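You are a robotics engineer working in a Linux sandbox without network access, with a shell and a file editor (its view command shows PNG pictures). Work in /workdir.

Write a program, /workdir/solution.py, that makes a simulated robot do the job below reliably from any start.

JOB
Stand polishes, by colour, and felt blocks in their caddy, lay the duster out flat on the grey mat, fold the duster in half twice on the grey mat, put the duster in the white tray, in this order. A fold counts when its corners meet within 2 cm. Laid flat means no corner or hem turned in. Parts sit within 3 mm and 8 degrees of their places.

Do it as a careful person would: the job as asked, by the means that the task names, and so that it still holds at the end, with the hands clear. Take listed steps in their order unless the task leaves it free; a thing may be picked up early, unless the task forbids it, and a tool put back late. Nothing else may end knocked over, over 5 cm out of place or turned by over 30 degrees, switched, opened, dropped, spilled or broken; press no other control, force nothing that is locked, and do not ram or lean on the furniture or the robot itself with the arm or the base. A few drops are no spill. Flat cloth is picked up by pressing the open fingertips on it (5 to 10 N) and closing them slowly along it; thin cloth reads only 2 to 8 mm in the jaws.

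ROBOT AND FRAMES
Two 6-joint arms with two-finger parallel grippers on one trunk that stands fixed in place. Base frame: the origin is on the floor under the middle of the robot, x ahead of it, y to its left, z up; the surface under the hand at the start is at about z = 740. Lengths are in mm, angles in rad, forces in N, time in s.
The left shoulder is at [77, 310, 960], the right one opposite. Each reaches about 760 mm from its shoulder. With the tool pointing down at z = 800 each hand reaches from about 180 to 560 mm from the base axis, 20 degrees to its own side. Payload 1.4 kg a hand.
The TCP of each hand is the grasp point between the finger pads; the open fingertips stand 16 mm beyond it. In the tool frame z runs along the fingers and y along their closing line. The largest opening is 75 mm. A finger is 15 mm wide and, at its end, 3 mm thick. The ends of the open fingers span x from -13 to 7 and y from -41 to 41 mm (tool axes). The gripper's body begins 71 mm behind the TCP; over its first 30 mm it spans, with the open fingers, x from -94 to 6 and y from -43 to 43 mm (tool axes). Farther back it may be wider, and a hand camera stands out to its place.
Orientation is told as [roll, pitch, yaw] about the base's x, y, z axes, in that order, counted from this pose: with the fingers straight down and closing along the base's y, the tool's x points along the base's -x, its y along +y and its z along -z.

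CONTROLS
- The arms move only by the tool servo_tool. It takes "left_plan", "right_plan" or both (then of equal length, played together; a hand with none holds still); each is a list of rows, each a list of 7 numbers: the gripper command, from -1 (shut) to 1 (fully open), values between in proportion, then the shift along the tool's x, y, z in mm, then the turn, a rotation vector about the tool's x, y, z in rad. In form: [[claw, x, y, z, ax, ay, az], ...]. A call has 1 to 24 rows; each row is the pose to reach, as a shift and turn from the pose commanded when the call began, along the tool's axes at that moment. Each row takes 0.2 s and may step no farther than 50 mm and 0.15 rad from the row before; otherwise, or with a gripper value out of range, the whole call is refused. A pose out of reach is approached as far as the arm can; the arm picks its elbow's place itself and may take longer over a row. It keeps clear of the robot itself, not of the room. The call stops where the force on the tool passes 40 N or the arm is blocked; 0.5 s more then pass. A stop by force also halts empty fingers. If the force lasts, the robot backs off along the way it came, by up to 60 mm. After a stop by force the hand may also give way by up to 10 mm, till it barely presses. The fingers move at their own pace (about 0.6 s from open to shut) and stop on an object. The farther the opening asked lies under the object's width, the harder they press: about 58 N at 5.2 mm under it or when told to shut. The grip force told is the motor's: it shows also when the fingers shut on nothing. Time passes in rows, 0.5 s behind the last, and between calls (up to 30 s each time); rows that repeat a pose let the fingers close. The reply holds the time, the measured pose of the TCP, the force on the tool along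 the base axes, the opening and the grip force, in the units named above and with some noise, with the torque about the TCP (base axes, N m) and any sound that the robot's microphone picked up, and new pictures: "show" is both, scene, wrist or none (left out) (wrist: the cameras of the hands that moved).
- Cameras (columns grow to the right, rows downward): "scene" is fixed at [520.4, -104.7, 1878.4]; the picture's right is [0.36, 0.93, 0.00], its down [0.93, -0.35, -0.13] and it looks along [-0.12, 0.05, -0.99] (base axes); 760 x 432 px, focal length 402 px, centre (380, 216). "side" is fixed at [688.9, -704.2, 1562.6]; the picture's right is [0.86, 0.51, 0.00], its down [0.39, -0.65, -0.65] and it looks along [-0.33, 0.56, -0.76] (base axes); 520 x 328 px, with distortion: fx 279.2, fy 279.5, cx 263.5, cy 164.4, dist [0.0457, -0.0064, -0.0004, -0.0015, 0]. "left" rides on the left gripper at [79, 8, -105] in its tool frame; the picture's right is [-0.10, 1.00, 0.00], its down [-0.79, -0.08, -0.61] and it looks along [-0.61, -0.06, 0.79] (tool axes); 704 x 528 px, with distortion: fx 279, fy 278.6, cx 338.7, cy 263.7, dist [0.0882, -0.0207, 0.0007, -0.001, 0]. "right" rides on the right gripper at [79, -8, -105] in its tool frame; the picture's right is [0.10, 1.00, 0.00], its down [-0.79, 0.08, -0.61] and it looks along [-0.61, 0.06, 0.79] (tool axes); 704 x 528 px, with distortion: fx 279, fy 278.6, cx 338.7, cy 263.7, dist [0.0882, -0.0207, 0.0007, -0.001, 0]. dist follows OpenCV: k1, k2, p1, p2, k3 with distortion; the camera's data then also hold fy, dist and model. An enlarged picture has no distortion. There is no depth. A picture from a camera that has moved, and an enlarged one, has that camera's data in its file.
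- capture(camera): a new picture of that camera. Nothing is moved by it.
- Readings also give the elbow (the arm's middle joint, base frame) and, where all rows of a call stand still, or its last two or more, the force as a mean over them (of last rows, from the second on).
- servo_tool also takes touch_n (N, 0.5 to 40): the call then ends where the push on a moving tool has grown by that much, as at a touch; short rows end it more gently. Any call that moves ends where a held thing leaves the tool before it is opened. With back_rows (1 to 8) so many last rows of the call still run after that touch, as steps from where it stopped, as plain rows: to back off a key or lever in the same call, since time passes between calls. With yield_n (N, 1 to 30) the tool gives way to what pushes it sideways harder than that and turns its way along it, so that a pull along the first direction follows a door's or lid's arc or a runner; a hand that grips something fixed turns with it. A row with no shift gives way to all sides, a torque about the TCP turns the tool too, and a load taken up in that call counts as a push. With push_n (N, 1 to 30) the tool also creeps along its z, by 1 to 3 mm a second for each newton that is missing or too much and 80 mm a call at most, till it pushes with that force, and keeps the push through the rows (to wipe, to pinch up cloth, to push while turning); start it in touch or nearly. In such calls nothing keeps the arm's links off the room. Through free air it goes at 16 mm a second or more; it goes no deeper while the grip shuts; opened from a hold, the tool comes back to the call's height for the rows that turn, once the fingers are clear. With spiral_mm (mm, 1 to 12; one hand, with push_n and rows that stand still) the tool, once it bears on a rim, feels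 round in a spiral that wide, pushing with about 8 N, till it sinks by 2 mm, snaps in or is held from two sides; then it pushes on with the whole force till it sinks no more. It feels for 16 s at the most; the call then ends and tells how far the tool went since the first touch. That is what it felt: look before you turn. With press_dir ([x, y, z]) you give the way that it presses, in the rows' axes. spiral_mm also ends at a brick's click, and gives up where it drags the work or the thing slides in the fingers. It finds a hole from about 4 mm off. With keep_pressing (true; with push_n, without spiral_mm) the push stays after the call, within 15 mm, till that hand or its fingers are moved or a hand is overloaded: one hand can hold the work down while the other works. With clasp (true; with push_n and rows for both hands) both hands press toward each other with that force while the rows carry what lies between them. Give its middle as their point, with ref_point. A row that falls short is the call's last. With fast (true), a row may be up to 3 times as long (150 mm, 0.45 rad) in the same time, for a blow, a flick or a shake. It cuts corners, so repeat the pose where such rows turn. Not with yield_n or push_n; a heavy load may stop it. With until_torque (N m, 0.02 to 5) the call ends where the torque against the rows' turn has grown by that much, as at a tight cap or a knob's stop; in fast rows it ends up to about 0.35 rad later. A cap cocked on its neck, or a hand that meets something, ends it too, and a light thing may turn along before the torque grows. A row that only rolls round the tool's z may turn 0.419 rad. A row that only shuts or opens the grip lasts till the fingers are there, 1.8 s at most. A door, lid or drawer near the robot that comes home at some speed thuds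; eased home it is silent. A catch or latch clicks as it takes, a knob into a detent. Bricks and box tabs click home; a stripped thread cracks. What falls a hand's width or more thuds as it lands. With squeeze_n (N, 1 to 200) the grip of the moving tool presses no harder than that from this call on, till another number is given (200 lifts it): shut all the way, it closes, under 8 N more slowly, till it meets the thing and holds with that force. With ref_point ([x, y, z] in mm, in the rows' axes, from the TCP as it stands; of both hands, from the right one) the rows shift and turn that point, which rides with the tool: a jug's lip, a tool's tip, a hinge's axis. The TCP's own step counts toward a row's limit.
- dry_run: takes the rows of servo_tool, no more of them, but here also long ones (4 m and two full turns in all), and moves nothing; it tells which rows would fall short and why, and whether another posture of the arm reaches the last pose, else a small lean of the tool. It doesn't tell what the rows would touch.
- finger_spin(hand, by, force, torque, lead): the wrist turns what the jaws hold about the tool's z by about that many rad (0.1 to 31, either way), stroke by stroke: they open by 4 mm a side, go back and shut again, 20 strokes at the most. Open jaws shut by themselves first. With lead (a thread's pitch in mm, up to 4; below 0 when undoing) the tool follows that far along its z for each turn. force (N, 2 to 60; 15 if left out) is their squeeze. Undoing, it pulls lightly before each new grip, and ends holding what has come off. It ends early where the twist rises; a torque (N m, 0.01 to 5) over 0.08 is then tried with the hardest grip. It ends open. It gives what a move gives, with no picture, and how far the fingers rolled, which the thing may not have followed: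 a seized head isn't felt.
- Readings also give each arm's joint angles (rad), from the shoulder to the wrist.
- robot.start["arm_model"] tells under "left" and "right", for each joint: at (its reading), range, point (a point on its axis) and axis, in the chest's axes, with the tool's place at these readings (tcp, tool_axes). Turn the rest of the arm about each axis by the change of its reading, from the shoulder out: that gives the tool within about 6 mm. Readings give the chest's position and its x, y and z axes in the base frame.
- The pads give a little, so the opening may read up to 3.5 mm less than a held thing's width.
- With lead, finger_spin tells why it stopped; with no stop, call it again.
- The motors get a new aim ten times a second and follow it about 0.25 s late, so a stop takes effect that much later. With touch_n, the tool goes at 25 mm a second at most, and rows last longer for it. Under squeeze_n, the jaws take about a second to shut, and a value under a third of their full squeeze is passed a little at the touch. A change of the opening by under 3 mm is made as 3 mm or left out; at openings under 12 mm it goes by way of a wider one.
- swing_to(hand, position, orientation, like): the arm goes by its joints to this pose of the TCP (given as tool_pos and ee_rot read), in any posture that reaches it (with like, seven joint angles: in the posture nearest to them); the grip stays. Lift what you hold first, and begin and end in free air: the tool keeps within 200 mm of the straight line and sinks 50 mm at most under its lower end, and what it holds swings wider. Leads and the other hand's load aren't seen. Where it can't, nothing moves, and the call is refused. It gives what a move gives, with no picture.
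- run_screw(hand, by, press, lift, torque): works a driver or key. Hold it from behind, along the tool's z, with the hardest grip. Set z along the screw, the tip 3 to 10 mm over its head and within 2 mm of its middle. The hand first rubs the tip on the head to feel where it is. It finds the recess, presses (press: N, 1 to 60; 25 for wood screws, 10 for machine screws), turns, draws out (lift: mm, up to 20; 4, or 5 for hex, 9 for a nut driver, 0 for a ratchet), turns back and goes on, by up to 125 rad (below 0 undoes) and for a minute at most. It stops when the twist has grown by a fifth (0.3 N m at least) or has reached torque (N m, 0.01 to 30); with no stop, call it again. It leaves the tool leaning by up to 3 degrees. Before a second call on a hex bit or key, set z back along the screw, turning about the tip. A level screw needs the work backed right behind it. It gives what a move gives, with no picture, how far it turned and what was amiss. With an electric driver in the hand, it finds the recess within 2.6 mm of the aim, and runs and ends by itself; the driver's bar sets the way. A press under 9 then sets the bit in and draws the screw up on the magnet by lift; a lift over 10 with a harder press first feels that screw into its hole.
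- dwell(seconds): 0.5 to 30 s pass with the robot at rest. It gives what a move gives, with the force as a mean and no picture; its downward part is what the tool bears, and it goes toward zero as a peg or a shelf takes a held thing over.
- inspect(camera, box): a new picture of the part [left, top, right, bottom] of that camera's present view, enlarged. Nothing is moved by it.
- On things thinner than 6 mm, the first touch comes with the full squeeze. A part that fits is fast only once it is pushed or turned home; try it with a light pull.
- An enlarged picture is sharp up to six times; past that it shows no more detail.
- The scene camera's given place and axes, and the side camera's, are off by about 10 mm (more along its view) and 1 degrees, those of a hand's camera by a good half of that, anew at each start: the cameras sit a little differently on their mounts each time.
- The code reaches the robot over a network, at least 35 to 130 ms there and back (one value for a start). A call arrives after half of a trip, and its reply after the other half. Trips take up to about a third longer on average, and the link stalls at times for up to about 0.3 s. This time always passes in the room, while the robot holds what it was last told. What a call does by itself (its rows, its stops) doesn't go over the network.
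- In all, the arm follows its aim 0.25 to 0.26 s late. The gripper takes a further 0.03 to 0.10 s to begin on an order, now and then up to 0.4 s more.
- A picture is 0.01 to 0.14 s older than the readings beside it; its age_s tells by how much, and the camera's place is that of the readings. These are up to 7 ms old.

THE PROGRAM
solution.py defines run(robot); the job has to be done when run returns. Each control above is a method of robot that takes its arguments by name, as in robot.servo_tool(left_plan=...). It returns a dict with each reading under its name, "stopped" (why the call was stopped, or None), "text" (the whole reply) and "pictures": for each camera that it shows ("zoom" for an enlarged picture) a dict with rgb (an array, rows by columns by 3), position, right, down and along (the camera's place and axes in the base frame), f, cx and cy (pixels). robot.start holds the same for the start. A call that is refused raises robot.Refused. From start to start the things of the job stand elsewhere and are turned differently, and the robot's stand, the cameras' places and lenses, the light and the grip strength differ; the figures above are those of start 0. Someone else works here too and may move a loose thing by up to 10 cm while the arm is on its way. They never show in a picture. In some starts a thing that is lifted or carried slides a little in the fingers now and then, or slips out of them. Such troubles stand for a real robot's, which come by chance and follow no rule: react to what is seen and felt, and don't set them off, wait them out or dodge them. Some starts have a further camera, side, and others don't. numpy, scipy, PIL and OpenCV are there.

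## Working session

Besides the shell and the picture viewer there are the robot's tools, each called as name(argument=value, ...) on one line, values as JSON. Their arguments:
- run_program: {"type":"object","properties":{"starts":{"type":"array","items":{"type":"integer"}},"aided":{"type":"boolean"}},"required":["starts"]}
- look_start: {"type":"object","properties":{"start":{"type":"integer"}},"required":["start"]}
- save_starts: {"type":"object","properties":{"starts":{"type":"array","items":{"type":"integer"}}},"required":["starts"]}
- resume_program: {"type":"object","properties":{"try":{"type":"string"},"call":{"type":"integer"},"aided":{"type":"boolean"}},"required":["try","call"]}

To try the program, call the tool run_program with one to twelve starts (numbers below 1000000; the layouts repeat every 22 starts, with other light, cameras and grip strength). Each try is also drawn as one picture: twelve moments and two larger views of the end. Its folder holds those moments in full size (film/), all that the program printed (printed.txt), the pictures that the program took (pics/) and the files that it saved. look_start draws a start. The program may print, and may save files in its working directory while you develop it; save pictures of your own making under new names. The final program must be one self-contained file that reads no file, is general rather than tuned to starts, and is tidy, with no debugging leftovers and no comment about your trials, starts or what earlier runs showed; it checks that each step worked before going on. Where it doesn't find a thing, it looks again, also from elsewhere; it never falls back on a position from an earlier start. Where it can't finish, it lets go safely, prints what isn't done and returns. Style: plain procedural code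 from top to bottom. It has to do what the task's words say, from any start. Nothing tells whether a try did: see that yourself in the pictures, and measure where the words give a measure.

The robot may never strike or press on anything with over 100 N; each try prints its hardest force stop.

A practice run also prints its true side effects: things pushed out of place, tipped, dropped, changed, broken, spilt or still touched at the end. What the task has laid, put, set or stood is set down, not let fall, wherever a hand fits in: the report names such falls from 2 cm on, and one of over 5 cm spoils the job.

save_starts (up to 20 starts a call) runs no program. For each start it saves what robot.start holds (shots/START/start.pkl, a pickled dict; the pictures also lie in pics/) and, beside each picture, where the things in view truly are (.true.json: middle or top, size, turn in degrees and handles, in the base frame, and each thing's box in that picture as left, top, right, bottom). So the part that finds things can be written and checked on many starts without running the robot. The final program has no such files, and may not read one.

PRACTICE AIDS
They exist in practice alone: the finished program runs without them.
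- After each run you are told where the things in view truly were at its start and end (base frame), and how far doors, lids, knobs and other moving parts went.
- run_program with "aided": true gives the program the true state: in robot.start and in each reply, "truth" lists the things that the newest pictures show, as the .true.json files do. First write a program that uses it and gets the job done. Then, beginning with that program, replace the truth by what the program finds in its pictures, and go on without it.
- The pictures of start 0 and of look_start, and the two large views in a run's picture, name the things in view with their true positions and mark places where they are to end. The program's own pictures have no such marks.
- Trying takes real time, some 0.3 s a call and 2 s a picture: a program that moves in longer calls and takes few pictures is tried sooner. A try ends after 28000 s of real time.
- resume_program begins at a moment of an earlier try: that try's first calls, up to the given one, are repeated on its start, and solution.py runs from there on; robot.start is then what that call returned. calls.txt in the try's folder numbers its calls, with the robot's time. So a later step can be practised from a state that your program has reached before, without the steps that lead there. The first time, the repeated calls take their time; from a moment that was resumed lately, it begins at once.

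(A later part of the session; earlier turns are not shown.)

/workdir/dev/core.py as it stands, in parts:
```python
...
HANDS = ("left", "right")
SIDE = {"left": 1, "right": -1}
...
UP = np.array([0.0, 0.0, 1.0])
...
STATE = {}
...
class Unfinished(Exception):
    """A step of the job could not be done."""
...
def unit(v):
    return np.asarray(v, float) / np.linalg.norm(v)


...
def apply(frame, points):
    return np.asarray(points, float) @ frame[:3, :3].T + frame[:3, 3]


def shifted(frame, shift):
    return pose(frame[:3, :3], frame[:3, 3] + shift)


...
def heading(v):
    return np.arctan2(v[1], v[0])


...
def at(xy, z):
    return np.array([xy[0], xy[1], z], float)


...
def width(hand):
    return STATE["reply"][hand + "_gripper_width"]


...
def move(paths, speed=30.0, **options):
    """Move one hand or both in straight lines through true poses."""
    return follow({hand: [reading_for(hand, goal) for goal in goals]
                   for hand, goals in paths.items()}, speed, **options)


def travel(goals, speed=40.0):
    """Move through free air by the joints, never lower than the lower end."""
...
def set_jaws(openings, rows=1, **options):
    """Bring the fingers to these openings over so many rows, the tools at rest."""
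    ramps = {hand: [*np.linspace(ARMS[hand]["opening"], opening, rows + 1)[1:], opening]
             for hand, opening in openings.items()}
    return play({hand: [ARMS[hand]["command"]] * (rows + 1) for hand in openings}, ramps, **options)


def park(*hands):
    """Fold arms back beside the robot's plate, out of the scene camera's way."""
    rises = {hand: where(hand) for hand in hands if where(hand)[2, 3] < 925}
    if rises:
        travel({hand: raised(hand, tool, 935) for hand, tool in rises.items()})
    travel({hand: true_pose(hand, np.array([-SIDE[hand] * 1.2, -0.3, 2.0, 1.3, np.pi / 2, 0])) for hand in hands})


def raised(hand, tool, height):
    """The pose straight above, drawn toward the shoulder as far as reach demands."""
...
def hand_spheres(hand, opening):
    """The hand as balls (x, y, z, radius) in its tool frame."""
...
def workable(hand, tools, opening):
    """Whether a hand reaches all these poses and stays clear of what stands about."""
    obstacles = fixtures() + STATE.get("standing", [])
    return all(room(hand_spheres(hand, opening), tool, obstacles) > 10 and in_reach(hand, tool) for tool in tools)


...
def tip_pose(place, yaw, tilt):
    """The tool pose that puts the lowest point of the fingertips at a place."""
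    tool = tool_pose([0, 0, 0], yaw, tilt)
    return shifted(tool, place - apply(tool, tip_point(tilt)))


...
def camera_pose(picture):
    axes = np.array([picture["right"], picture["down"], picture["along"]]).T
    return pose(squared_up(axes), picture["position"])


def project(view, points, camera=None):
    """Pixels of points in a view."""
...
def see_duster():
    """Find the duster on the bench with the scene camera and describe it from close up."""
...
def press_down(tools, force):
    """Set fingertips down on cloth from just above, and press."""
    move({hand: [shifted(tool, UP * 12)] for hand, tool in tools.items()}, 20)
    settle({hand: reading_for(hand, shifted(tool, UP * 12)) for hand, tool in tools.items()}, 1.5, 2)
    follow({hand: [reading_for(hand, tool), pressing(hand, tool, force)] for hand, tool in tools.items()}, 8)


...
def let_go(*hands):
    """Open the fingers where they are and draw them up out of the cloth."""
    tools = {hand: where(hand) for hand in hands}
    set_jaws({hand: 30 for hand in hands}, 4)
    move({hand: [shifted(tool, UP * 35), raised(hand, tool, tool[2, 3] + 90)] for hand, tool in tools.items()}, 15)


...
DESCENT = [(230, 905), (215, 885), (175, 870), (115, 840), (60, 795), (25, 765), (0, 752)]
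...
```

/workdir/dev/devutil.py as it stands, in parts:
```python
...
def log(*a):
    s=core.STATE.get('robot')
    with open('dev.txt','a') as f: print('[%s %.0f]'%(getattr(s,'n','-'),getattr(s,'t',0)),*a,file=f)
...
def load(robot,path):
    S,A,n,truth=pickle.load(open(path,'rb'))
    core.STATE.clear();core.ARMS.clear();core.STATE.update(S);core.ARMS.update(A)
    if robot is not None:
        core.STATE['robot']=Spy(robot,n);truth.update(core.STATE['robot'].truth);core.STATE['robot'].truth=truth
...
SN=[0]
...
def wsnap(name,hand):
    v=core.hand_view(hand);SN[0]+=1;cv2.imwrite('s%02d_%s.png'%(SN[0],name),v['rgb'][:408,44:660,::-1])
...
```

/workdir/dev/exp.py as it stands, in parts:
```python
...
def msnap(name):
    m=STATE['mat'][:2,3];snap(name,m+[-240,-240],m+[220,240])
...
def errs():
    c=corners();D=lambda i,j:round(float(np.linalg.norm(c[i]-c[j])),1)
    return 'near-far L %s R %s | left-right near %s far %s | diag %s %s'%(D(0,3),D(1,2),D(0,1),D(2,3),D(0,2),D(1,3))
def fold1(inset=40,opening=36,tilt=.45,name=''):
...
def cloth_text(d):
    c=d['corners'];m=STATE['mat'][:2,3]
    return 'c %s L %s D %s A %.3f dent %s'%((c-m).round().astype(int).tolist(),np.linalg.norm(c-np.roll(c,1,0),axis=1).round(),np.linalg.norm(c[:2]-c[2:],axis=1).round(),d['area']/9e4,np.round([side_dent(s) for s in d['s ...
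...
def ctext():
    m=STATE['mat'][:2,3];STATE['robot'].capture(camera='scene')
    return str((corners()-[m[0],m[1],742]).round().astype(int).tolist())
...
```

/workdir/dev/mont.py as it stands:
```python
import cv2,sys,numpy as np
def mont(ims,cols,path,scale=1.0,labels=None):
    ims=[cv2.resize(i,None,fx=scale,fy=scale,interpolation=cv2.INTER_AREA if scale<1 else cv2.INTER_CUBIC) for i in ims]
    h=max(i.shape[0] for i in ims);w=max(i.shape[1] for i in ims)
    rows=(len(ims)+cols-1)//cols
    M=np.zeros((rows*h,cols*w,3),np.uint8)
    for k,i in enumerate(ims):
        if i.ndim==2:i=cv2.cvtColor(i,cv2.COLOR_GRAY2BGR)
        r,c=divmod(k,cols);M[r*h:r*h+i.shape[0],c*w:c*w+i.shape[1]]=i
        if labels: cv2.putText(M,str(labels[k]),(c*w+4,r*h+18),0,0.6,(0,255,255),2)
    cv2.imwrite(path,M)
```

```bash
cd /workdir/dev; cat src/70_duster_vision.py src/75_duster_handling.py src/80_folding.py
```

```text
# ---------------------------------------------------------------- seeing the duster

CLOTH_Z = 743.0


def yellowness(logs):
    """High on the duster; low on bench, mat, tray and robot."""
    return np.minimum(logs[..., 1] - logs[..., 2], 4 * (logs[..., 0] - logs[..., 1]) + 1.2)


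def cloth_outline(view, low, high, step=1.0, z=CLOTH_Z):
    """The outline of the largest yellow patch in a rectangle, or None."""
    points = plan_grid(low, high, z, step)
    plan, seen = from_above(view, yellowness(log_colours(view)), points)
    clear = plan[seen & (plan > 0.7)]
    if len(clear) * step ** 2 < 4000:
        return None
    mask = (seen & (plan > max(0.55, 0.5 * np.median(clear)))).astype(np.uint8)
    mask = cv2.morphologyEx(mask, cv2.MORPH_OPEN, np.ones((3, 3), np.uint8))
    contour = max(cv2.findContours(mask, cv2.RETR_EXTERNAL, cv2.CHAIN_APPROX_NONE)[0], key=cv2.contourArea)[:, 0]
    outline = points[contour[:, 1], contour[:, 0], :2]
    return outline if area_of(outline) > 0 else outline[::-1]


def area_of(outline):
    x, y = np.asarray(outline).T
    return (x @ np.roll(y, -1) - y @ np.roll(x, -1)) / 2


def corner_indices(outline):
    """Where along an outline the corners of the largest quadrilateral inside it lie."""
    hull = np.sort(cv2.convexHull(outline.astype(np.float32), returnPoints=False).ravel())
    points = outline[hull]
    best = (0, None)
    for i, j in itertools.combinations(range(len(hull)), 2):
        chord, offsets = points[j] - points[i], points - points[i]
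        heights = chord[0] * offsets[:, 1] - chord[1] * offsets[:, 0]
        if np.ptp(heights) > best[0]:
            best = (np.ptp(heights), [i, j, heights.argmin(), heights.argmax()])
    return np.sort(hull[best[1]])


def describe_cloth(outline):
    """Corners and sides of an outline, counter-clockwise from the near right corner."""
    marks = corner_indices(outline)
    marks = np.roll(marks, -outline[marks].sum(1).argmin())
    sides = [np.roll(outline, -a, axis=0)[:(b - a) % len(outline) + 1] for a, b in zip(marks, np.roll(marks, -1))]
    return {"outline": outline, "corners": outline[marks], "sides": sides, "area": area_of(outline),
            "middle": outline[marks].mean(0)}


def see_duster():
    """Find the duster on the bench with the scene camera and describe it from close up."""
    middle = STATE["mat"][:2, 3]
    outline = cloth_outline(scene_view(), middle + [-270, -760], middle + [380, 400], 3.0)
    if outline is None:
        return None
    low, high = outline.min(0) - 20, outline.max(0) + 20
    view = scene_view(low, high)
    outline = cloth_outline(view, low, high)
    return None if outline is None else dict(describe_cloth(outline), view=view)


def edge_at(side, distance):
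    """The point of a side at a distance from its start (its end, if below zero), and the inward normal there."""
    along = (side - side[0]) @ unit(side[-1] - side[0])
    distance %= along[-1]
    point = side[np.argsort(np.abs(along - distance))[:9]].mean(0)
    return point, unit(side[-1] - side[0])[::-1] * [-1, 1]


# ---------------------------------------------------------------- handling cloth

TILTS = np.arange(0.4, 0.73, 0.04)
PINCH_FORCE = 7.0
STROKE_FORCE = 5.0


def leaned(tool, about, toward, angle):
    """The tool swung about a place, so that its fingers point more toward a level direction."""
    pivot = pose(place=about)
    return nudged(pivot, np.r_[0, 0, 0, np.cross(-UP, at(toward, 0)) * angle]) @ inverse(pivot) @ tool


def press_down(tools, force):
    """Set fingertips down on cloth from just above, and press."""
    move({hand: [shifted(tool, UP * 12)] for hand, tool in tools.items()}, 20)
    settle({hand: reading_for(hand, shifted(tool, UP * 12)) for hand, tool in tools.items()}, 1.5, 2)
    follow({hand: [reading_for(hand, tool), pressing(hand, tool, force)] for hand, tool in tools.items()}, 8)


def hover(tools, opening):
    """Bring hands over their places, the fingers set."""
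    set_jaws({hand: opening for hand in tools})
    travel({hand: raised(hand, tool, 900) for hand, tool in tools.items()})
    travel({hand: raised(hand, tool, 830) for hand, tool in tools.items()})


def pinch(tools, opening, force=PINCH_FORCE, lift=15):
    """Pinch a ridge up between the fingers and lift it a little."""
    hover(tools, opening)
    press_down(tools, force)
    set_jaws({hand: 0 for hand in tools}, int(opening / 4.5))
    move({hand: [shifted(tool, UP * lift)] for hand, tool in tools.items()}, 10)


def let_go(*hands):
    """Open the fingers where they are and draw them up out of the cloth."""
    tools = {hand: where(hand) for hand in hands}
    set_jaws({hand: 30 for hand in hands}, 4)
    move({hand: [shifted(tool, UP * 35), raised(hand, tool, tool[2, 3] + 90)] for hand, tool in tools.items()}, 15)


def stroke_path(hand, start, end):
    """Tool poses that draw the shut fingertips from one place to another."""
    ahead = bearing_to(hand, (start + end) / 2)
    for swing in (0, 0.3, -0.3, 0.6, -0.6, 0.9, 1.2):
        for tilt in TILTS:
            path = [tip_pose(at(start + (end - start) * share, CLOTH_Z), ahead - SIDE[hand] * swing, tilt)
                    for share in (0, 0.5, 1)]
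            if workable(hand, path, 0):
                return path
    return None


def stroke(paths):
    """Slide cloth along under the pressed fingertips."""
    hover({hand: path[0] for hand, path in paths.items()}, 0)
    press_down({hand: path[0] for hand, path in paths.items()}, STROKE_FORCE)
    follow({hand: [pressing(hand, tool, STROKE_FORCE) for tool in path[1:]] for hand, path in paths.items()}, 10)
    move({hand: [path[-1], shifted(path[-1], UP * 30)] for hand, path in paths.items()}, 8)


# ---------------------------------------------------------------- laying the duster out

DUSTER_SIZE = 300.0
SQUARE = np.array([[-1, -1], [1, -1], [1, 1], [-1, 1]]) * DUSTER_SIZE / 2


def on_mat(points, margin):
    return np.abs(apply(inverse(STATE["mat"]), np.c_[points, np.zeros(len(points))])[:, :2]).max() < MAT_HALF - margin


def side_dent(side):
    """How far a side of the outline strays from the straight line between its corners."""
    along = unit(side[-1] - side[0])
    return np.abs((side - side[0]) @ [-along[1], along[0]]).max()


def lies_flat(cloth):
    corners = cloth["corners"]
    lengths = np.linalg.norm(corners - np.roll(corners, 1, axis=0), axis=1)
    diagonals = np.linalg.norm(corners[:2] - corners[2:], axis=1)
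    return (lengths.min() > DUSTER_SIZE - 9 and diagonals.min() > DUSTER_SIZE * 2 ** 0.5 - 13
            and cloth["area"] > 0.955 * DUSTER_SIZE ** 2 and max(map(side_dent, cloth["sides"])) < 14)


def turn_of(corners):
    """The turn of the square that best fits four corners."""
    offsets = (corners - corners.mean(0)) @ [1, 1j]
    return np.angle(offsets @ (SQUARE @ [1, -1j]))


def drag_onto_mat(cloth):
    """Pinch the middle of the edge that faces the mat and draw the duster across."""
    middle = STATE["mat"][:2, 3]
    way = 1 if middle[1] > cloth["middle"][1] else -1
    side = cloth["sides"][1 + way]
    edge, inward = edge_at(side, np.linalg.norm(side[-1] - side[0]) / 2)
    start = edge + 22 * inward
    end = np.array([np.clip(start[0], middle[0] - 60, middle[0]), middle[1] + way * (DUSTER_SIZE / 2 - 22)])
    for share, swing, hand, tilt in itertools.product((1, 0.75, 0.5, 0.3), (0, 0.25, 0.5), HANDS, TILTS):
        yaws = [-SIDE[hand] * (np.pi / 2 - swing) + wrapped(turn, np.pi) for turn in (heading(inward) + np.pi / 2, 0)]
        path = [tip_pose(at(start + (end - start) * share * part, CLOTH_Z), yaws[0] + (yaws[1] - yaws[0]) * part, tilt)
                for part in np.linspace(0, 1, 5)]
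        if workable(hand, path, 30):
            break
    else:
        raise Unfinished("the duster lies out of reach")
    pinch({hand: path[0]}, 32)
    if width(hand) > 1.2:
        move({hand: [shifted(tool, UP * rise) for tool, rise in zip(path, (17, 17, 17, 15, 6))]}, 20)
    let_go(hand)
    park(hand)


def pull_corners(cloth):
    """Stroke a left and a right corner out to where they belong when the duster lies flat on the mat."""
    corners, middle = cloth["corners"], STATE["mat"][:2, 3] - [10, 0]
    turn = np.clip(turn_of(corners), -0.05, 0.05)
    goals = middle + np.clip(corners.mean(0) - middle, -8, 8) + 1.01 * SQUARE @ rot(UP * turn)[:2, :2].T
    outward = ((goals - corners) * SQUARE).sum(1)
    paths = {}
    for hand, choices in (("right", (0, 1)), ("left", (3, 2))):
        for k in sorted(choices, key=lambda k: -outward[k]):
            inset = 24 * unit(unit(corners[k - 1] - corners[k]) + unit(corners[k - 3] - corners[k]))
            path = stroke_path(hand, corners[k] + inset, goals[k] - 24 * unit(SQUARE[k]))
            if path and hand not in paths:
                paths[hand] = path
    if paths:
        stroke(paths)
        park(*paths)


# ---------------------------------------------------------------- folding

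# How a hanging cloth is laid down: distance still to go, and height of the fingertips.
DESCENT = [(230, 905), (215, 885), (175, 870), (115, 840), (60, 795), (25, 765), (0, 752)]


def leaning_path(hand, spots, yaw, tilt, toward, lean):
    """Poses through some spots, each leaned as near to the wish as reach and room allow; or None."""
    path = []
    for spot in spots:
        leans = sorted(np.arange(-0.6, 0.76, 0.1), key=lambda angle: abs(angle - lean))
        tools = (leaned(tip_pose(spot, yaw, tilt), spot, toward, angle) for angle in leans)
        path.append(next((tool for tool in tools if workable(hand, [tool], 30)), None))
        if path[-1] is None:
            return None
    return path


def fold_path(hand, start, end, yaw, tilt, trailing):
    """Poses that lift a pinched ridge till the cloth hangs, then lay it down trailing; or None."""
    for stretch in (1.0, 0.9, 0.8):
        down = [at(end + trailing * stretch * left, z) for left, z in DESCENT]
        rise = leaning_path(hand, [at(start, 800), at(start, 860), (at(start, 905) + down[0]) / 2],
                            yaw, tilt, trailing, 0.1)
        descent = leaning_path(hand, down, yaw, tilt, trailing, 0.4)
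        if rise and descent:
            return rise + descent
    return None


def fold_once(cloth):
    """Pinch both ends of the middle line, let the halves hang together and lay them down."""
    corners, middle = cloth["corners"], STATE["mat"][:2, 3]
    ends = {"right": corners[:2].mean(0), "left": corners[2:].mean(0)}
    across = unit(ends["left"] - ends["right"])
    trailing = np.array([across[1], -across[0]])
    grips, paths = {}, {}
    for hand, side in (("right", cloth["sides"][0]), ("left", cloth["sides"][2])):
        inward = -SIDE[hand] * across
        start = side[np.abs((side - ends[hand]) @ trailing).argmin()] + 21 * inward
        end = start + middle - [125, 0] - cloth["middle"]
        for tilt in TILTS[1:]:
            grips[hand] = tip_pose(at(start, CLOTH_Z), heading(inward), tilt)
            if workable(hand, [grips[hand]], 36):
                break
        paths[hand] = fold_path(hand, start, end, heading(inward), tilt, trailing)
    pinch(grips, 36)
    move(paths, 15)
    let_go(*HANDS)
    park(*HANDS)


def fold_again(cloth, inset=75, opening=60, least_tilt=1):
    corners, middle = cloth["corners"], STATE["mat"][:2, 3]
    hem, crease = corners[1:3].mean(0), corners[[0, 3]].mean(0)
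    ahead = unit(corners[2] + corners[3] - corners[0] - corners[1])[::-1] * [1, -1]
    trailing = np.array([-ahead[1], ahead[0]])
    start = cloth["middle"] + ahead * ((hem - cloth["middle"]) @ ahead - inset)
    end = start - trailing * 150
    for tilt, hand in itertools.product(TILTS[least_tilt:], sorted(HANDS, key=lambda hand: -SIDE[hand] * (middle[1] - 45))):
        grip = tip_pose(at(start, CLOTH_Z + 1), heading(ahead), tilt)
        path = workable(hand, [grip], opening) and fold_path(hand, start, end, heading(ahead), tilt, trailing)
        if path:
            break
    pinch({hand: grip}, opening)
    return hand, path
```

```bash
cd /workdir/dev; cat devutil.py exp.py show.sh; cat ../solution.py
```

```text
import pickle,numpy as np,core,cv2,time
np.set_printoptions(linewidth=200,suppress=True,precision=1)
class Spy:
    """Counts calls, keeps the newest truth, and logs."""
    def __init__(s,robot,n=0): s.r=robot;s.n=n;s.start=robot.start;s.Refused=robot.Refused;s.truth={};s.keep(robot.start);s.f=open('dev.txt','a');s.t=robot.start.get('time_s',0)
    def keep(s,r):
        seen=set()
        for t in r.get('truth') or []:
            k=t['name']+('2' if t['name'] in seen else '');seen.add(t['name']);s.truth[k]=t
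    def __getattr__(s,name):
        def f(**kw):
            r=getattr(s.r,name)(**kw);s.n+=1;s.keep(r);s.t=r.get('time_s',s.t)
            if r.get('stopped') or 'out of reach' in r['text'] or 'sound' in r['text']:
                log('call',s.n,name,'stopped:',r.get('stopped'),[l for l in r['text'].split('\n') if 'reach' in l or 'sound' in l])
            return r
        return f
def log(*a):
    s=core.STATE.get('robot')
    with open('dev.txt','a') as f: print('[%s %.0f]'%(getattr(s,'n','-'),getattr(s,'t',0)),*a,file=f)
def begin(robot):
    core.STATE.clear();core.ARMS.clear()
    core.STATE.update(robot=Spy(robot),reply=robot.start)
def save(name):
    S={k:v for k,v in core.STATE.items() if k!='robot'}
    pickle.dump((S,core.ARMS,core.STATE['robot'].n,core.STATE['robot'].truth),open(name+'.pkl','wb'));log('saved',name)
def load(robot,path):
    S,A,n,truth=pickle.load(open(path,'rb'))
    core.STATE.clear();core.ARMS.clear();core.STATE.update(S);core.ARMS.update(A)
    if robot is not None:
        core.STATE['robot']=Spy(robot,n);truth.update(core.STATE['robot'].truth);core.STATE['robot'].truth=truth
def to_w(p):
    """true base frame -> the program's mat frame"""
    m=core.STATE['robot'].truth['grey mat']
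    return core.apply(core.STATE['mat'],np.array(p,float)-m['top'])
def tool_text(h):
    r=core.STATE['reply'];T=core.where(h)
    return '%s tip %s w %.1f F %s lag %s'%(h,core.apply(T,[0,0,16]),core.width(h),np.array(r[h+'_force']),core.gap(core.ARMS[h]['command'],core.read_pose(h))[:3])
SN=[0]
def snap(name,low=None,high=None,hand=None):
    m=core.STATE['mat'][:2,3]
    low=m+[-270,-560] if low is None else np.array(low);high=m+[260,240] if high is None else np.array(high)
    v=core.scene_view(low,high)
    im=core.from_above(v,v['rgb'],core.plan_grid(low,high,742,1.3))[0]
    SN[0]+=1;cv2.imwrite('s%02d_%s.png'%(SN[0],name),im[...,::-1])
    d=core.STATE['robot'].truth.get('duster')
    if d: log(name,'corners',(to_w(d['own_corners'])-[m[0],m[1],742]).round().astype(int).tolist(),d['top_z'],d['lies_open'])
def wsnap(name,hand):
    v=core.hand_view(hand);SN[0]+=1;cv2.imwrite('s%02d_%s.png'%(SN[0],name),v['rgb'][:408,44:660,::-1])
def corners(): return to_w(core.STATE['robot'].truth['duster']['own_corners'])
import core
from core import *
from devutil import *
KP=[]
def keepkp(h):
    r=STATE['reply'];q=read_joints(h);qc=ideal_joints(h,ARMS[h]['command'],q)[0];T,P,A=chain(h,q)
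    tau=np.cross(A,T[:3,3]-P)@np.array(r[h+'_force'])/1000+A@np.array(r[h+'_wrist_torque'])
    log('kp',h,(q-qc)*1000,tau*10)
def pinch0(G,opening=32,force=7,rows=8,z=743,name='',above=True):
    """G: hand -> (xy,yaw,tilt)"""
    T={h:tip_pose(at(g[0],z),g[1],g[2]) for h,g in G.items()}
    set_jaws({h:opening for h in G})
    travel({h:raised(h,T[h],T[h][2,3]+90) for h in G})
    move({h:[shifted(T[h],UP*12)] for h in G},20)
    settle({h:reading_for(h,shifted(T[h],UP*12)) for h in G},1.5,2)
    follow({h:[reading_for(h,T[h]),pressing(h,T[h],force)] for h in G},8)
    for h in G: log(tool_text(h),'want',G[h][0]);keepkp(h)
    set_jaws({h:0 for h in G},rows)
    for h in G: log(tool_text(h))
    move({h:[shifted(T[h],UP*15)] for h in G},10)
    for h in G:
        log(tool_text(h))
        if name: wsnap(name,h)
def release(G,opening=36,force=3,z=744,rows=6,name=''):
    T={h:tip_pose(at(g[0],z),g[1],g[2]) for h,g in G.items()}
    if force: follow({h:[reading_for(h,T[h]),pressing(h,T[h],force)] for h in G},8)
    else: move({h:[T[h]] for h in G},8)
    for h in G:
        log('rel',tool_text(h),'want',G[h][0])
        if name: wsnap(name,h)
    set_jaws({h:opening for h in G},rows)
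    move({h:[shifted(T[h],UP*30),raised(h,T[h],T[h][2,3]+100)] for h in G},15)
def arc(G0,G1,height,z0=758,z1=752,n=12,speed=15):
    P={}
    for h in G0:
        a,b=G0[h],G1[h];P[h]=[]
        for s in np.linspace(0,1,n+1)[1:]:
            u=(1-np.cos(np.pi*s))/2*.5+s*.5
            xy=a[0]+(b[0]-a[0])*u
            P[h].append(tip_pose(at(xy,z0+(z1-z0)*u+height*np.sin(np.pi*s)**.8),a[1]+(b[1]-a[1])*u,a[2]+(b[2]-a[2])*u))
    move(P,speed)
def cal(robot):
    begin(robot)
    for h in HANDS: set_up_arm(h)
    park(*HANDS)
    calibrate_scene_camera()
    for h in HANDS: calibrate_arm(h)
    save('cal')
def msnap(name):
    m=STATE['mat'][:2,3];snap(name,m+[-240,-240],m+[220,240])
def zsnap(name,hand,w=70):
    v=STATE['scene'];a=ARMS[hand]
    c=STATE.get('wc') or hand_view(hand);STATE['wc']=c
    u=project(c,[0,0,10],a['mount'])
    r=STATE['robot'].inspect(camera=hand,box=[int(u[0]-w*1.33),int(u[1]-w*1.2),int(u[0]+w*1.33),int(u[1]+w*.8)])
    SN[0]+=1;im=r['pictures']['zoom']['rgb'][...,::-1]
    cv2.imwrite('s%02d_%s.png'%(SN[0],name),cv2.resize(np.clip((im/255.)**.75*255,0,255).astype('uint8'),(400,300),interpolation=cv2.INTER_AREA))
def epinch(G,depth=22,opening=32,force=7,rows=8,z=743,name='',follow_in=1.0,lift=15,roll=0,verbose=True):
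    """G: hand -> (edge point, inward unit, yaw, tilt): inner finger stands depth inside the edge"""
    T={};T1={}
    for h,(p,n,yaw,tilt) in G.items():
        y=direction(yaw+np.pi/2);y=y*np.sign(y@n)
        inner=p+n*depth
        T[h]=tip_pose(at(inner-y*opening/2,z),yaw,tilt);c=pose(place=at(inner-y*opening/2,z));T[h]=nudged(c,np.r_[0,0,0,np.cross(at(y,0),-UP)*roll])@inverse(c)@T[h];T1[h]=shifted(T[h],at(y*(opening/2-1)*follow_in,0))
    set_jaws({h:opening for h in G})
    travel({h:raised(h,T[h],T[h][2,3]+70) for h in G})
    move({h:[shifted(T[h],UP*12)] for h in G},20)
    settle({h:reading_for(h,shifted(T[h],UP*12)) for h in G},1.5,2)
    follow({h:[reading_for(h,T[h]),pressing(h,T[h],force)] for h in G},8)
    for h in G:
        if verbose: log(tool_text(h),'want',apply(T[h],[0,0,16]))
    s=np.r_[np.linspace(0,1,rows+1)[1:],1]
    A={h:(pressing(h,T[h],force),pressing(h,T1[h],force)) for h in G}
    play({h:[blend(*A[h],k) for k in s] for h in G},{h:opening*(1-s) for h in G})
    for h in G:
        if verbose: log(tool_text(h))
        if name: zsnap(name+'b',h)
    move({h:[shifted(T1[h],UP*lift)] for h in G},10)
    for h in G:
        if verbose: log(tool_text(h))
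    return T1
def reach_tilt(h,xy,z,yaw,least=.3,most=.72):
    for tilt in np.arange(least,most,.04):
        q,ok=joints_for(h,tip_pose(at(xy,z),yaw,tilt))
        if ok and joint_margin(h,q)>.08: break
    return tilt
def az(h,xy): return heading(np.array(xy)-ARMS[h]['points'][0,:2])
def stroke0(S,force=5,opening=0,name=''):
    """S: hand->(from xy,to xy)"""
    P={}
    for h,(a,b) in S.items():
        yaw=az(h,(a+b)/2);tilt=max(reach_tilt(h,p,743,yaw) for p in (a,b))
        P[h]=[tip_pose(at(a+(b-a)*u,743),yaw,tilt) for u in (0,.5,1)]
    set_jaws({h:opening for h in S})
    travel({h:raised(h,P[h][0],830) for h in S});move({h:[shifted(P[h][0],UP*12)] for h in S},20)
    follow({h:[reading_for(h,P[h][0]),pressing(h,P[h][0],force)] for h in S},8)
    for h in S: log(tool_text(h),'want',S[h][0])
    follow({h:[pressing(h,x,force) for x in P[h][1:]] for h in S},10)
    for h in S:
        log(tool_text(h),'want',S[h][1])
        if name: wsnap(name,h)
    move({h:[P[h][-1],shifted(P[h][-1],UP*30)] for h in S},8)
def leaned0(place,yaw,tilt,toward,lean):
    """tip pose, its tips swung toward a level direction"""
    c=pose(place=place)
    return nudged(c,np.r_[0,0,0,np.cross(-UP,at(toward,0))*lean])@inverse(c)@tip_pose(place,yaw,tilt)
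def errs():
    c=corners();D=lambda i,j:round(float(np.linalg.norm(c[i]-c[j])),1)
    return 'near-far L %s R %s | left-right near %s far %s | diag %s %s'%(D(0,3),D(1,2),D(0,1),D(2,3),D(0,2),D(1,3))
def fold1(inset=40,opening=36,tilt=.45,name=''):
    m=STATE['mat'][:2,3]
    d=see_duster();c=d['corners']
    a=(c[0]+c[1])/2;b=(c[2]+c[3])/2;u=unit(b-a);n=np.array([u[1],-u[0]])
    G={'left':(b-u*inset,heading(-u),tilt),'right':(a+u*inset,heading(u),tilt)}
    pinch0(G,opening=opening,z=743,name=name and 'p')
    def go(L,speed): move({h:[leaned0(at(G[h][0]+n*x,z),G[h][1],tilt,n,lean) for x,z,lean in L] for h in HANDS},speed)
    go([(0,800,.1),(10,915,.35)],20)
    for h in HANDS:
        log(tool_text(h))
        if name: wsnap('up',h)
    go([(-5,890,.35),(-50,830,.4),(-115,770,.4),(-135,752,.4)],15)
    for h in HANDS:
        log(tool_text(h))
        if name: wsnap('dn',h)
    set_jaws({h:30 for h in HANDS},4)
    go([(-135,790,.4),(-135,850,.2)],15)
    park(*HANDS);msnap('fold1');log(errs())
def fold2(h,inset=50,opening=40,tilt=.45,force=7,name='',way=1):
    d=see_duster();c=d['corners']
    a=(c[1]+c[2])/2;b=(c[0]+c[3])/2;n=unit(a-b);u=np.array([-n[1],n[0]])*way
    p=a-n*inset;yaw=heading(n)
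    pinch0({h:(p,yaw,tilt)},opening=opening,z=744,name=name and 'p',force=force)
    def go(L,speed): move({h:[leaned0(at(p+u*x,z),yaw,tilt,-u,lean) for x,z,lean in L]},speed)
    go([(0,800,0),(-30,930,.1)],20)
    log(tool_text(h))
    if name: wsnap('up',h)
    go([(-15,895,.2),(30,835,.3),(95,772,.4),(115,756,.4)],15)
    log(tool_text(h))
    if name: wsnap('dn',h)
    set_jaws({h:30},4)
    go([(115,795,.4),(115,850,.2)],15)
    park(h);msnap('fold2');log(errs())
def watch(name,o):
    v=hand_view(o);m=STATE['mat'][:2,3]
    core.STATE['robot'].capture(camera='scene')
    c=STATE.get('focus');u=project(v,c)
    x0=int(np.clip(u[0]-200,0,304));y0=int(np.clip(u[1]-150,0,228))
    SN[0]+=1;cv2.imwrite('s%02d_%s.png'%(SN[0],name),v['rgb'][y0:y0+300,x0:x0+400,::-1])
    log(name,(corners()-[m[0],m[1],742]).round().astype(int).tolist(),errs())
def fold2b(h,inset=75,opening=40,tilt=.45,force=7,way=-1,path=None,o=None):
    d=see_duster();c=d['corners']
    a=(c[1]+c[2])/2;b=(c[0]+c[3])/2;n=unit(a-b);u=np.array([-n[1],n[0]])*way
    p=a-n*inset;yaw=heading(n)
    pinch0({h:(p,yaw,tilt)},opening=opening,z=744,force=force)
    def go(L,speed): move({h:[leaned0(at(p+u*x+n*dx,z),yaw,tilt,-u,lean) for x,dx,z,lean in L]},speed)
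    for i,(L,sp) in enumerate(path):
        go(L,sp)
        if o: watch('w%d'%i,o)
    set_jaws({h:30},4)
    x,dx,z,lean=L[-1]
    go([(x,dx,z+40,lean),(x,dx,850,.2)],15)
    if o: watch('end',o)
    park(*HANDS);msnap('fold2');log(errs())
def cloth_text(d):
    c=d['corners'];m=STATE['mat'][:2,3]
    return 'c %s L %s D %s A %.3f dent %s'%((c-m).round().astype(int).tolist(),np.linalg.norm(c-np.roll(c,1,0),axis=1).round(),np.linalg.norm(c[:2]-c[2:],axis=1).round(),d['area']/9e4,np.round([side_dent(s) for s in d['sides']]))
def lay_out():
    m=STATE['mat'][:2,3]
    for it in range(9):
        d=see_duster();log(cloth_text(d))
        if it: msnap('lay')
        if lies_flat(d) and on_mat(d['outline'],8) and abs(turn_of(d['corners']))<.1: return True
        if abs(d['middle'][1]-m[1])>75: drag_onto_mat(d)
        else: pull_corners(d)
def dpinch(h,p,yaw,tilt,opening,force,name='d'):
    T=tip_pose(at(p,744),yaw,tilt)
    hover({h:T},opening);press_down({h:T},force)
    set_jaws({h:0},int(opening/4.5));w=[width(h)]
    move({h:[shifted(T,UP*12)]},8);w.append(width(h))
    move({h:[shifted(T,UP*30)]},8);w.append(width(h));wsnap(name,h)
    log('dpinch',h,opening,force,tilt,w)
    return T
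def ctext():
    m=STATE['mat'][:2,3];STATE['robot'].capture(camera='scene')
    return str((corners()-[m[0],m[1],742]).round().astype(int).tolist())
def fold1b(path,inset=40,opening=36,tilt=.45,name='',spread=0):
    m=STATE['mat'][:2,3]
    d=see_duster();c=d['corners']
    a=(c[0]+c[1])/2;b=(c[2]+c[3])/2;u=unit(b-a);n=np.array([u[1],-u[0]])
    G={'left':(b-u*inset,heading(-u),tilt),'right':(a+u*inset,heading(u),tilt)}
    pinch({h:tip_pose(at(g[0],743),g[1],g[2]) for h,g in G.items()},opening)
    log('widths',[width(h) for h in HANDS])
    def go(L,speed): move({h:[leaned(tip_pose(at(G[h][0]+n*x+u*SIDE[h]*spread,z),G[h][1],tilt),at(G[h][0]+n*x,z),n,lean) for x,z,lean in L] for h in HANDS},speed)
    for L,sp in path:
        go(L,sp)
        if name: log(L[-1],ctext());wsnap('f','left')
    let_go(*HANDS)
    park(*HANDS);msnap('fold1');log(errs())
# usage: show.sh 'grep-pattern' 'picture-regex' cols scale [cut]
cd /workdir; rm -f out/a.png; date; n=${N:-$(ls runs | sort | tail -1 | cut -c1-3)}; ds=$(ls runs | grep "^$n" | sort -V)
for d in $ds; do echo == $d; grep -E "$1" runs/$d/dev.txt | cut -c1-${5:-130}; tail -3 runs/$d/printed.txt | cut -c1-200; done; cd dev; python3 - "$2" $3 $4 $ds <<'P'
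import sys,glob,re
from mont import *
fs=[f for r in sys.argv[4:] for f in sorted(glob.glob('/workdir/runs/'+r+'/s[0-9]*.png')) if re.search(sys.argv[1],f.split('/')[-1])]
if fs: mont([cv2.imread(f) for f in fs],int(sys.argv[2]),'/workdir/out/a.png',float(sys.argv[3]),[f.split('/')[-2].split('start')[-1]+' '+f.split('/')[-1][1:-4] for f in fs])
P
import sys,os; sys.path.insert(0,'/workdir/dev')
from exp import *
def run(robot):
    s=int(os.getcwd().split('start')[-1])
    cal(robot);log('mat',STATE['mat'][:2,3])
    if not lay_out(): return
    save('laid')
    fold_once(see_duster());msnap('fold1');log('F1',errs());save('fold1')
    inset,opening,lt={1:(75,60,1),2:(75,60,5),4:(55,60,1),5:(55,60,5),10:(75,72,1),11:(40,60,1),16:(65,60,1),21:(65,72,1)}[s]
    h,path=fold_again(see_duster(),inset,opening,lt);log('F2 pinch',h,inset,opening,lt,width(h))
    move({h:path[:4]},15);log('F2 hang',ctext(),width(h));wsnap('hang',h)
    move({h:path[4:]},15);log('F2 down',ctext());wsnap('down',h)
    let_go(h);park(h);msnap('fold2');log('F2',errs());save('fold2')
```

View /workdir/start0/pics/000_scene.png

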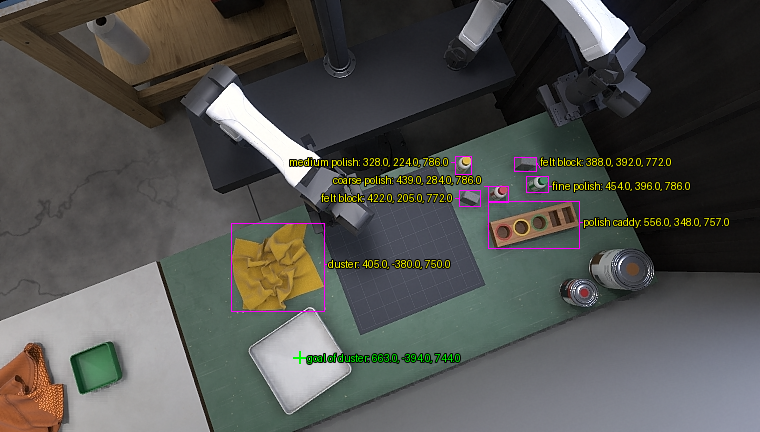

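```bash
cd /workdir; ls runs | tail -20; cat runs/021_start1/dev.txt | cut -c1-200; ls runs/021_start1; cat runs/021_start1/printed.txt | tail; cat shots/1/pics/*scene*.true.json | python3 -c "
import json,sys
d=json.load(sys.stdin)
for t in (d if isinstance(d,list) else d.get('things',d)): print(t)"
```

```text
017_start11
017_start16
017_start2
017_start20
017_start21
017_start4
017_start5
017_start7
017_start9
018_start9
019_start9
020_start9
021_start1
021_start10
021_start11
021_start16
021_start2
021_start21
021_start4
021_start5
[60 98] saved cal
[60 98] mat [472. -34.]
[62 98] c [[-221, -460], [54, -483], [71, -185], [-228, -161]] L [299. 276. 298. 300.] D [401. 428.] A 0.971 dent [9. 8. 7. 7.]
[79 140] c [[-218, -100], [-5, -177], [72, 113], [-178, 205]] L [308. 226. 300. 266.] D [360. 419.] A 0.868 dent [11. 13. 17. 25.]
[80 140] lay corners [[-178, 207, 1], [-223, -73, -72], [-4, -178, 1], [73, 114, 2]] 760.0 0.93
[92 165] c [[-180, -130], [121, -152], [137, 144], [-161, 170]] L [301. 302. 296. 299.] D [419. 428.] A 0.982 dent [ 7.  9.  7. 10.]
[93 165] lay corners [[-161, 172, 1], [-181, -130, 1], [122, -153, 1], [137, 145, 2]] 747.0 1.0
[93 165] saved laid
[110 209] fold1 corners [[19, 147, 1], [2, -156, 1], [6, -160, 3], [17, 141, 3]] 757.0 0.53
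[110 209] F1 near-far L 6.6 R 6.0 | left-right near 303.5 far 301.2 | diag 307.3 297.4
[110 209] saved fold1
[121 229] F2 pinch right 75 60 1 6.6
[123 233] F2 hang [[13, 120, 1], [-43, -71, 3], [-29, 46, 25], [-2, 94, 29]] 6.9
[126 238] F2 down [[-20, 82, 1], [-61, -120, 1], [-26, -27, 2], [10, -34, 5]]
[132 247] fold2 corners [[-22, 84, 1], [-61, -121, 1], [-25, -27, 2], [11, -34, 5]] 790.0 0.27
[132 247] F2 near-far L 122.6 R 100.7 | left-right near 208.7 far 36.8 | diag 111.0 113.0
[132 247] saved fold2
cal.pkl
calls.txt
dev.txt
film
film.png
fold1.pkl
fold2.pkl
laid.pkl
pics
printed.txt
s01_lay.png
s02_lay.png
s03_fold1.png
s04_hang.png
s05_down.png
s06_fold2.png
solution.py
{'name': 'polish caddy', 'centre': [568.0, 323.0, 757.0], 'size': [238.0, 72.0, 34.0], 'yaw': -109.0, 'tilt': 0, 'foot_top_z': [740.0, 774.0], 'box': [452, 130, 515, 188]}
{'name': 'coarse polish', 'centre': [425.0, 316.0, 786.0], 'size': [34.0, 34.0, 93.0], 'yaw': 13.0, 'tilt': 0, 'foot_top_z': [740.0, 833.0], 'box': [441, 129, 455, 148]}
{'name': 'medium polish', 'centre': [385.0, 208.0, 786.0], 'size': [34.0, 34.0, 93.0], 'yaw': 0.0, 'tilt': 0, 'foot_top_z': [740.0, 833.0], 'box': [418, 150, 430, 168]}
{'name': 'fine polish', 'centre': [366.0, 272.0, 786.0], 'size': [34.0, 34.0, 93.0], 'yaw': -140.0, 'tilt': 0, 'foot_top_z': [740.0, 833.0], 'box': [421, 132, 434, 150]}
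{'name': 'felt block', 'centre': [437.0, 439.0, 772.0], 'size': [22.0, 42.0, 65.0], 'yaw': -112.0, 'tilt': 0, 'foot_top_z': [740.0, 805.0], 'box': [458, 104, 474, 125]}
{'name': 'felt block', 'centre': [294.0, 265.0, 772.0], 'size': [22.0, 42.0, 65.0], 'yaw': 75.0, 'tilt': 0, 'foot_top_z': [740.0, 805.0], 'box': [402, 126, 416, 145]}
{'name': 'duster', 'centre': [391.0, -354.0, 740.0], 'corners': [[244.0, -189.0, 735.0], [239.0, -490.0, 716.0], [530.0, -512.0, 741.0], [546.0, -211.0, 745.0]], 'top_z': 745.0, 'own_corners': [[244.0, -189.0, 735.0], [239.0, -490.0, 716.0], [530.0, -512.0, 741.0], [546.0, -211.0, 745.0]], 'lies_open': 1.0, 'box': [285, 246, 407, 375]}
{'name': 'grey mat', 'top': [475.0, -30.0, 742.0], 'size': [380.0, 380.0], 'yaw': -90.0}
{'name': 'white tray', 'top': [661.0, -379.0, 744.0], 'size': [200.0, 200.0], 'yaw': -86.0}
{'name': 'tray', 'centre': [661.0, -379.0, 752.0], 'size': [210.0, 210.0, 25.0], 'yaw': -86.0, 'tilt': 0, 'foot_top_z': [740.0, 765.0], 'box': [372, 312, 459, 406]}
```

```bash
cd /workdir/dev; cat >> exp.py <<'E'
def ssnap(name,c=None,r=190,z=800):
    R=STATE['robot'];p=R.start['pictures'].get('side') if 'side' in R.start.get('pictures',{}) else None
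    p=STATE.setdefault('sidep',p or R.capture(camera='side')['pictures']['side'])
    v=dict(p,pose=camera_pose(p));c=STATE['mat'][:2,3]+[-40,0] if c is None else c
    u=project(v,at(c,z));w=r*v['f']/np.linalg.norm(at(c,z)-v['pose'][:3,3])
    im=R.inspect(camera='side',box=[int(max(0,u[0]-w*1.25)),int(max(0,u[1]-w)),int(u[0]+w*1.25),int(u[1]+w)])['pictures']['zoom']['rgb']
    SN[0]+=1;cv2.imwrite('s%02d_%s.png'%(SN[0],name),cv2.resize(im[...,::-1],(440,352),interpolation=cv2.INTER_AREA))
def apart(T,opening=0):
    a,b=[hand_spheres(h,opening) for h in HANDS]
    return (np.linalg.norm(apply(T['left'],a[:,:3])[:,None]-apply(T['right'],b[:,:3])[None],axis=2)-a[:,3,None]-b[None,:,3]).min()
def best_tilt(h,spot,yaw,wish,opening=0,lo=-.3,hi=1.2):
    for t in sorted(np.arange(lo,hi,.05),key=lambda t:abs(t-wish)):
        T=tip_pose(spot,yaw,t)
        if workable(h,[T],opening): return T
    log('no tilt',h,spot,yaw);raise Unfinished('reach')
def foldB2(off=15,op_far=44,op_near=30,in_far=26,in_near=16,look=True,pull=4):
    m=STATE['mat'][:2,3];d=see_duster();c=d['corners'];log(cloth_text(d))
    u=unit(c[2]+c[3]-c[0]-c[1]);n=np.array([u[1],-u[0]])
    far,near=('left','right') if m[1]>70 else ('right','left')
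    mid=d['middle']+u*off
    S={}
    for h,side,ins in ((far,d['sides'][1],-in_far),(near,d['sides'][3],in_near)):
        S[h]=side[np.abs((side-mid)@u).argmin()]+n*ins
    Y={h:heading(-SIDE[h]*u) for h in HANDS};O={far:op_far,near:op_near}
    T={h:best_tilt(h,at(S[h],744),Y[h],.45,O[h],.3,.75) for h in HANDS};log('apart',apart(T,40))
    set_jaws(O);travel({h:raised(h,T[h],900) for h in HANDS});travel({h:raised(h,T[h],830) for h in HANDS})
    press_down(T,7);set_jaws({h:0 for h in HANDS},10);move({h:[shifted(T[h],UP*15)] for h in HANDS},10)
    log('widths far near',width(far),width(near))
    if look: ssnap('pinch');wsnap('pf',far);wsnap('pn',near)
    end=-(140+np.clip((m[1]-70)*.3,-20,30))
    def go(L,sp): move({h:[best_tilt(h,at(S[h]+u*y+n*pull*(1 if h==far else -1),z),Y[h],.45+w*(.25 if h=='right' else -.25)) for y,z,w in L] for h in HANDS},sp)
    go([(0,800,0),(0,860,0),(end+200,905,0)],15);log('hang',ctext())
    if look: ssnap('hang')
    go([(end+200/230*a,z,min(1,i/3)) for i,(a,z) in enumerate(DESCENT[1:4])],15)
    if look: ssnap('half');log('half',ctext())
    go([(end+200/230*a,z,1) for a,z in DESCENT[4:]],15);log('down',ctext(),width(far),width(near))
    if look: ssnap('down')
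    let_go(*HANDS);park(*HANDS);msnap('fold2');log('F2',errs())
    if look: ssnap('end')
E
cat > ../solution.py <<'E'
import sys,os; sys.path.insert(0,'/workdir/dev')
from exp import *
def run(robot):
    load(robot,'/workdir/runs/021_start1/fold1.pkl')
    foldB2()
E
```

```text
(no output)
```

resume_program(try="021_start1", call=110, aided=true)

```text
start 1: the program ran to its end; ended at 277 s after 38 calls; force stops 0; side effects: none; picture: runs/022_start1/film.png
truly, at the start (base frame, mm): polish caddy middle [568.0, 323.0, 757.0], turned -109.0 degrees; coarse polish middle [425.0, 316.0, 786.0], turned 13.0 degrees; medium polish middle [385.0, 208.0, 786.0], turned 0.0 degrees; fine polish middle [366.0, 272.0, 786.0], turned -140.0 degrees; felt block middle [437.0, 439.0, 772.0], turned -112.0 degrees; felt block middle [294.0, 265.0, 772.0], turned 75.0 degrees; duster middle [391.0, -354.0, 740.0], its own corners [[244.0, -189.0, 735.0], [239.0, -490.0, 716.0], [530.0, -512.0, 741.0], [546.0, -211.0, 745.0]], 100% lying open; grey mat top [475.0, -30.0, 742.0], turned -90.0 degrees; white tray top [661.0, -379.0, 744.0], turned -86.0 degrees; tray middle [661.0, -379.0, 752.0], turned -86.0 degrees
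truly, at the end (base frame, mm): polish caddy middle [568.0, 323.0, 757.0], turned -109.0 degrees; coarse polish middle [425.0, 316.0, 786.0], turned 13.0 degrees; medium polish middle [385.0, 208.0, 786.0], turned 0.0 degrees; fine polish middle [366.0, 272.0, 786.0], turned -140.0 degrees; felt block middle [437.0, 439.0, 772.0], turned -112.0 degrees; felt block middle [294.0, 265.0, 772.0], turned 75.0 degrees; duster middle [395.0, -51.0, 744.0], its own corners [[493.0, 90.0, 743.0], [441.0, -204.0, 743.0], [445.0, -209.0, 745.0], [489.0, 84.0, 745.0]], 53% lying open; grey mat top [475.0, -30.0, 742.0], turned -90.0 degrees; white tray top [661.0, -379.0, 744.0], turned -86.0 degrees; small enamel tin middle [770.0, 380.0, 776.0], turned -65.0 degrees; wood stain tin middle [750.0, 500.0, 799.0], turned -105.0 degrees
```

```bash
cd /workdir/dev; bash show.sh '.' '.' 3 0.8 160
```

```text
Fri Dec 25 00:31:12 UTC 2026
== 022_start1
[112 209] c [[-145, -151], [6, -158], [18, 146], [-128, 143]] L [294. 151. 304. 146.] D [339. 329.] A 0.494 dent [ 4. 11.  3.  8.]
[112 209] apart 15.791075483342397
[114 216] call 114 servo_tool stopped: None ['left hand out of reach, approached as far as the arm can: row 22 (row 22: the arm would meet the other arm; short 
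[120 227] call 120 servo_tool stopped: stopped in row 4 (right hand): the held thing left the tool; the commanded pose is now the measured one []
[121 228] call 121 servo_tool stopped: None ['left hand out of reach, approached as far as the arm can: row 3 (row 3: the arm would meet the other arm; short by
[123 251] call 123 servo_tool stopped: None ['left hand out of reach, approached as far as the arm can: row 3 (row 3: the arm would meet the other arm; short by
[123 251] widths far near 0.0 13.2
[128 253] call 128 servo_tool stopped: stopped in row 3 (right hand): the held thing left the tool; the commanded pose is now the measured one ['left hand out o
[129 254] call 129 servo_tool stopped: None ['left hand out of reach, approached as far as the arm can: row 3 (row 3: the arm would meet the other arm; short by
[131 257] hang [[18, 120, 1], [-34, -174, 1], [-30, -179, 3], [14, 114, 3]]
[134 259] call 134 servo_tool stopped: None ['left hand out of reach, approached as far as the arm can: row 5 (row 5: the arm would meet the other arm; short by
[137 259] half [[18, 120, 1], [-34, -174, 1], [-30, -179, 3], [14, 114, 3]]
[139 262] down [[18, 120, 1], [-34, -174, 1], [-30, -179, 3], [14, 114, 3]] 0.0 13.5
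[145 277] call 145 servo_tool stopped: None ['right hand out of reach, approached as far as the arm can: row 2 (row 2: joint 4 at its end (1 is at the shoulder)
[146 277] fold2 corners [[18, 120, 1], [-34, -174, 1], [-30, -179, 3], [14, 114, 3]] 758.0 0.53
[146 277] F2 near-far L 7.5 R 6.7 | left-right near 298.6 far 296.3 | diag 302.8 292.0
```

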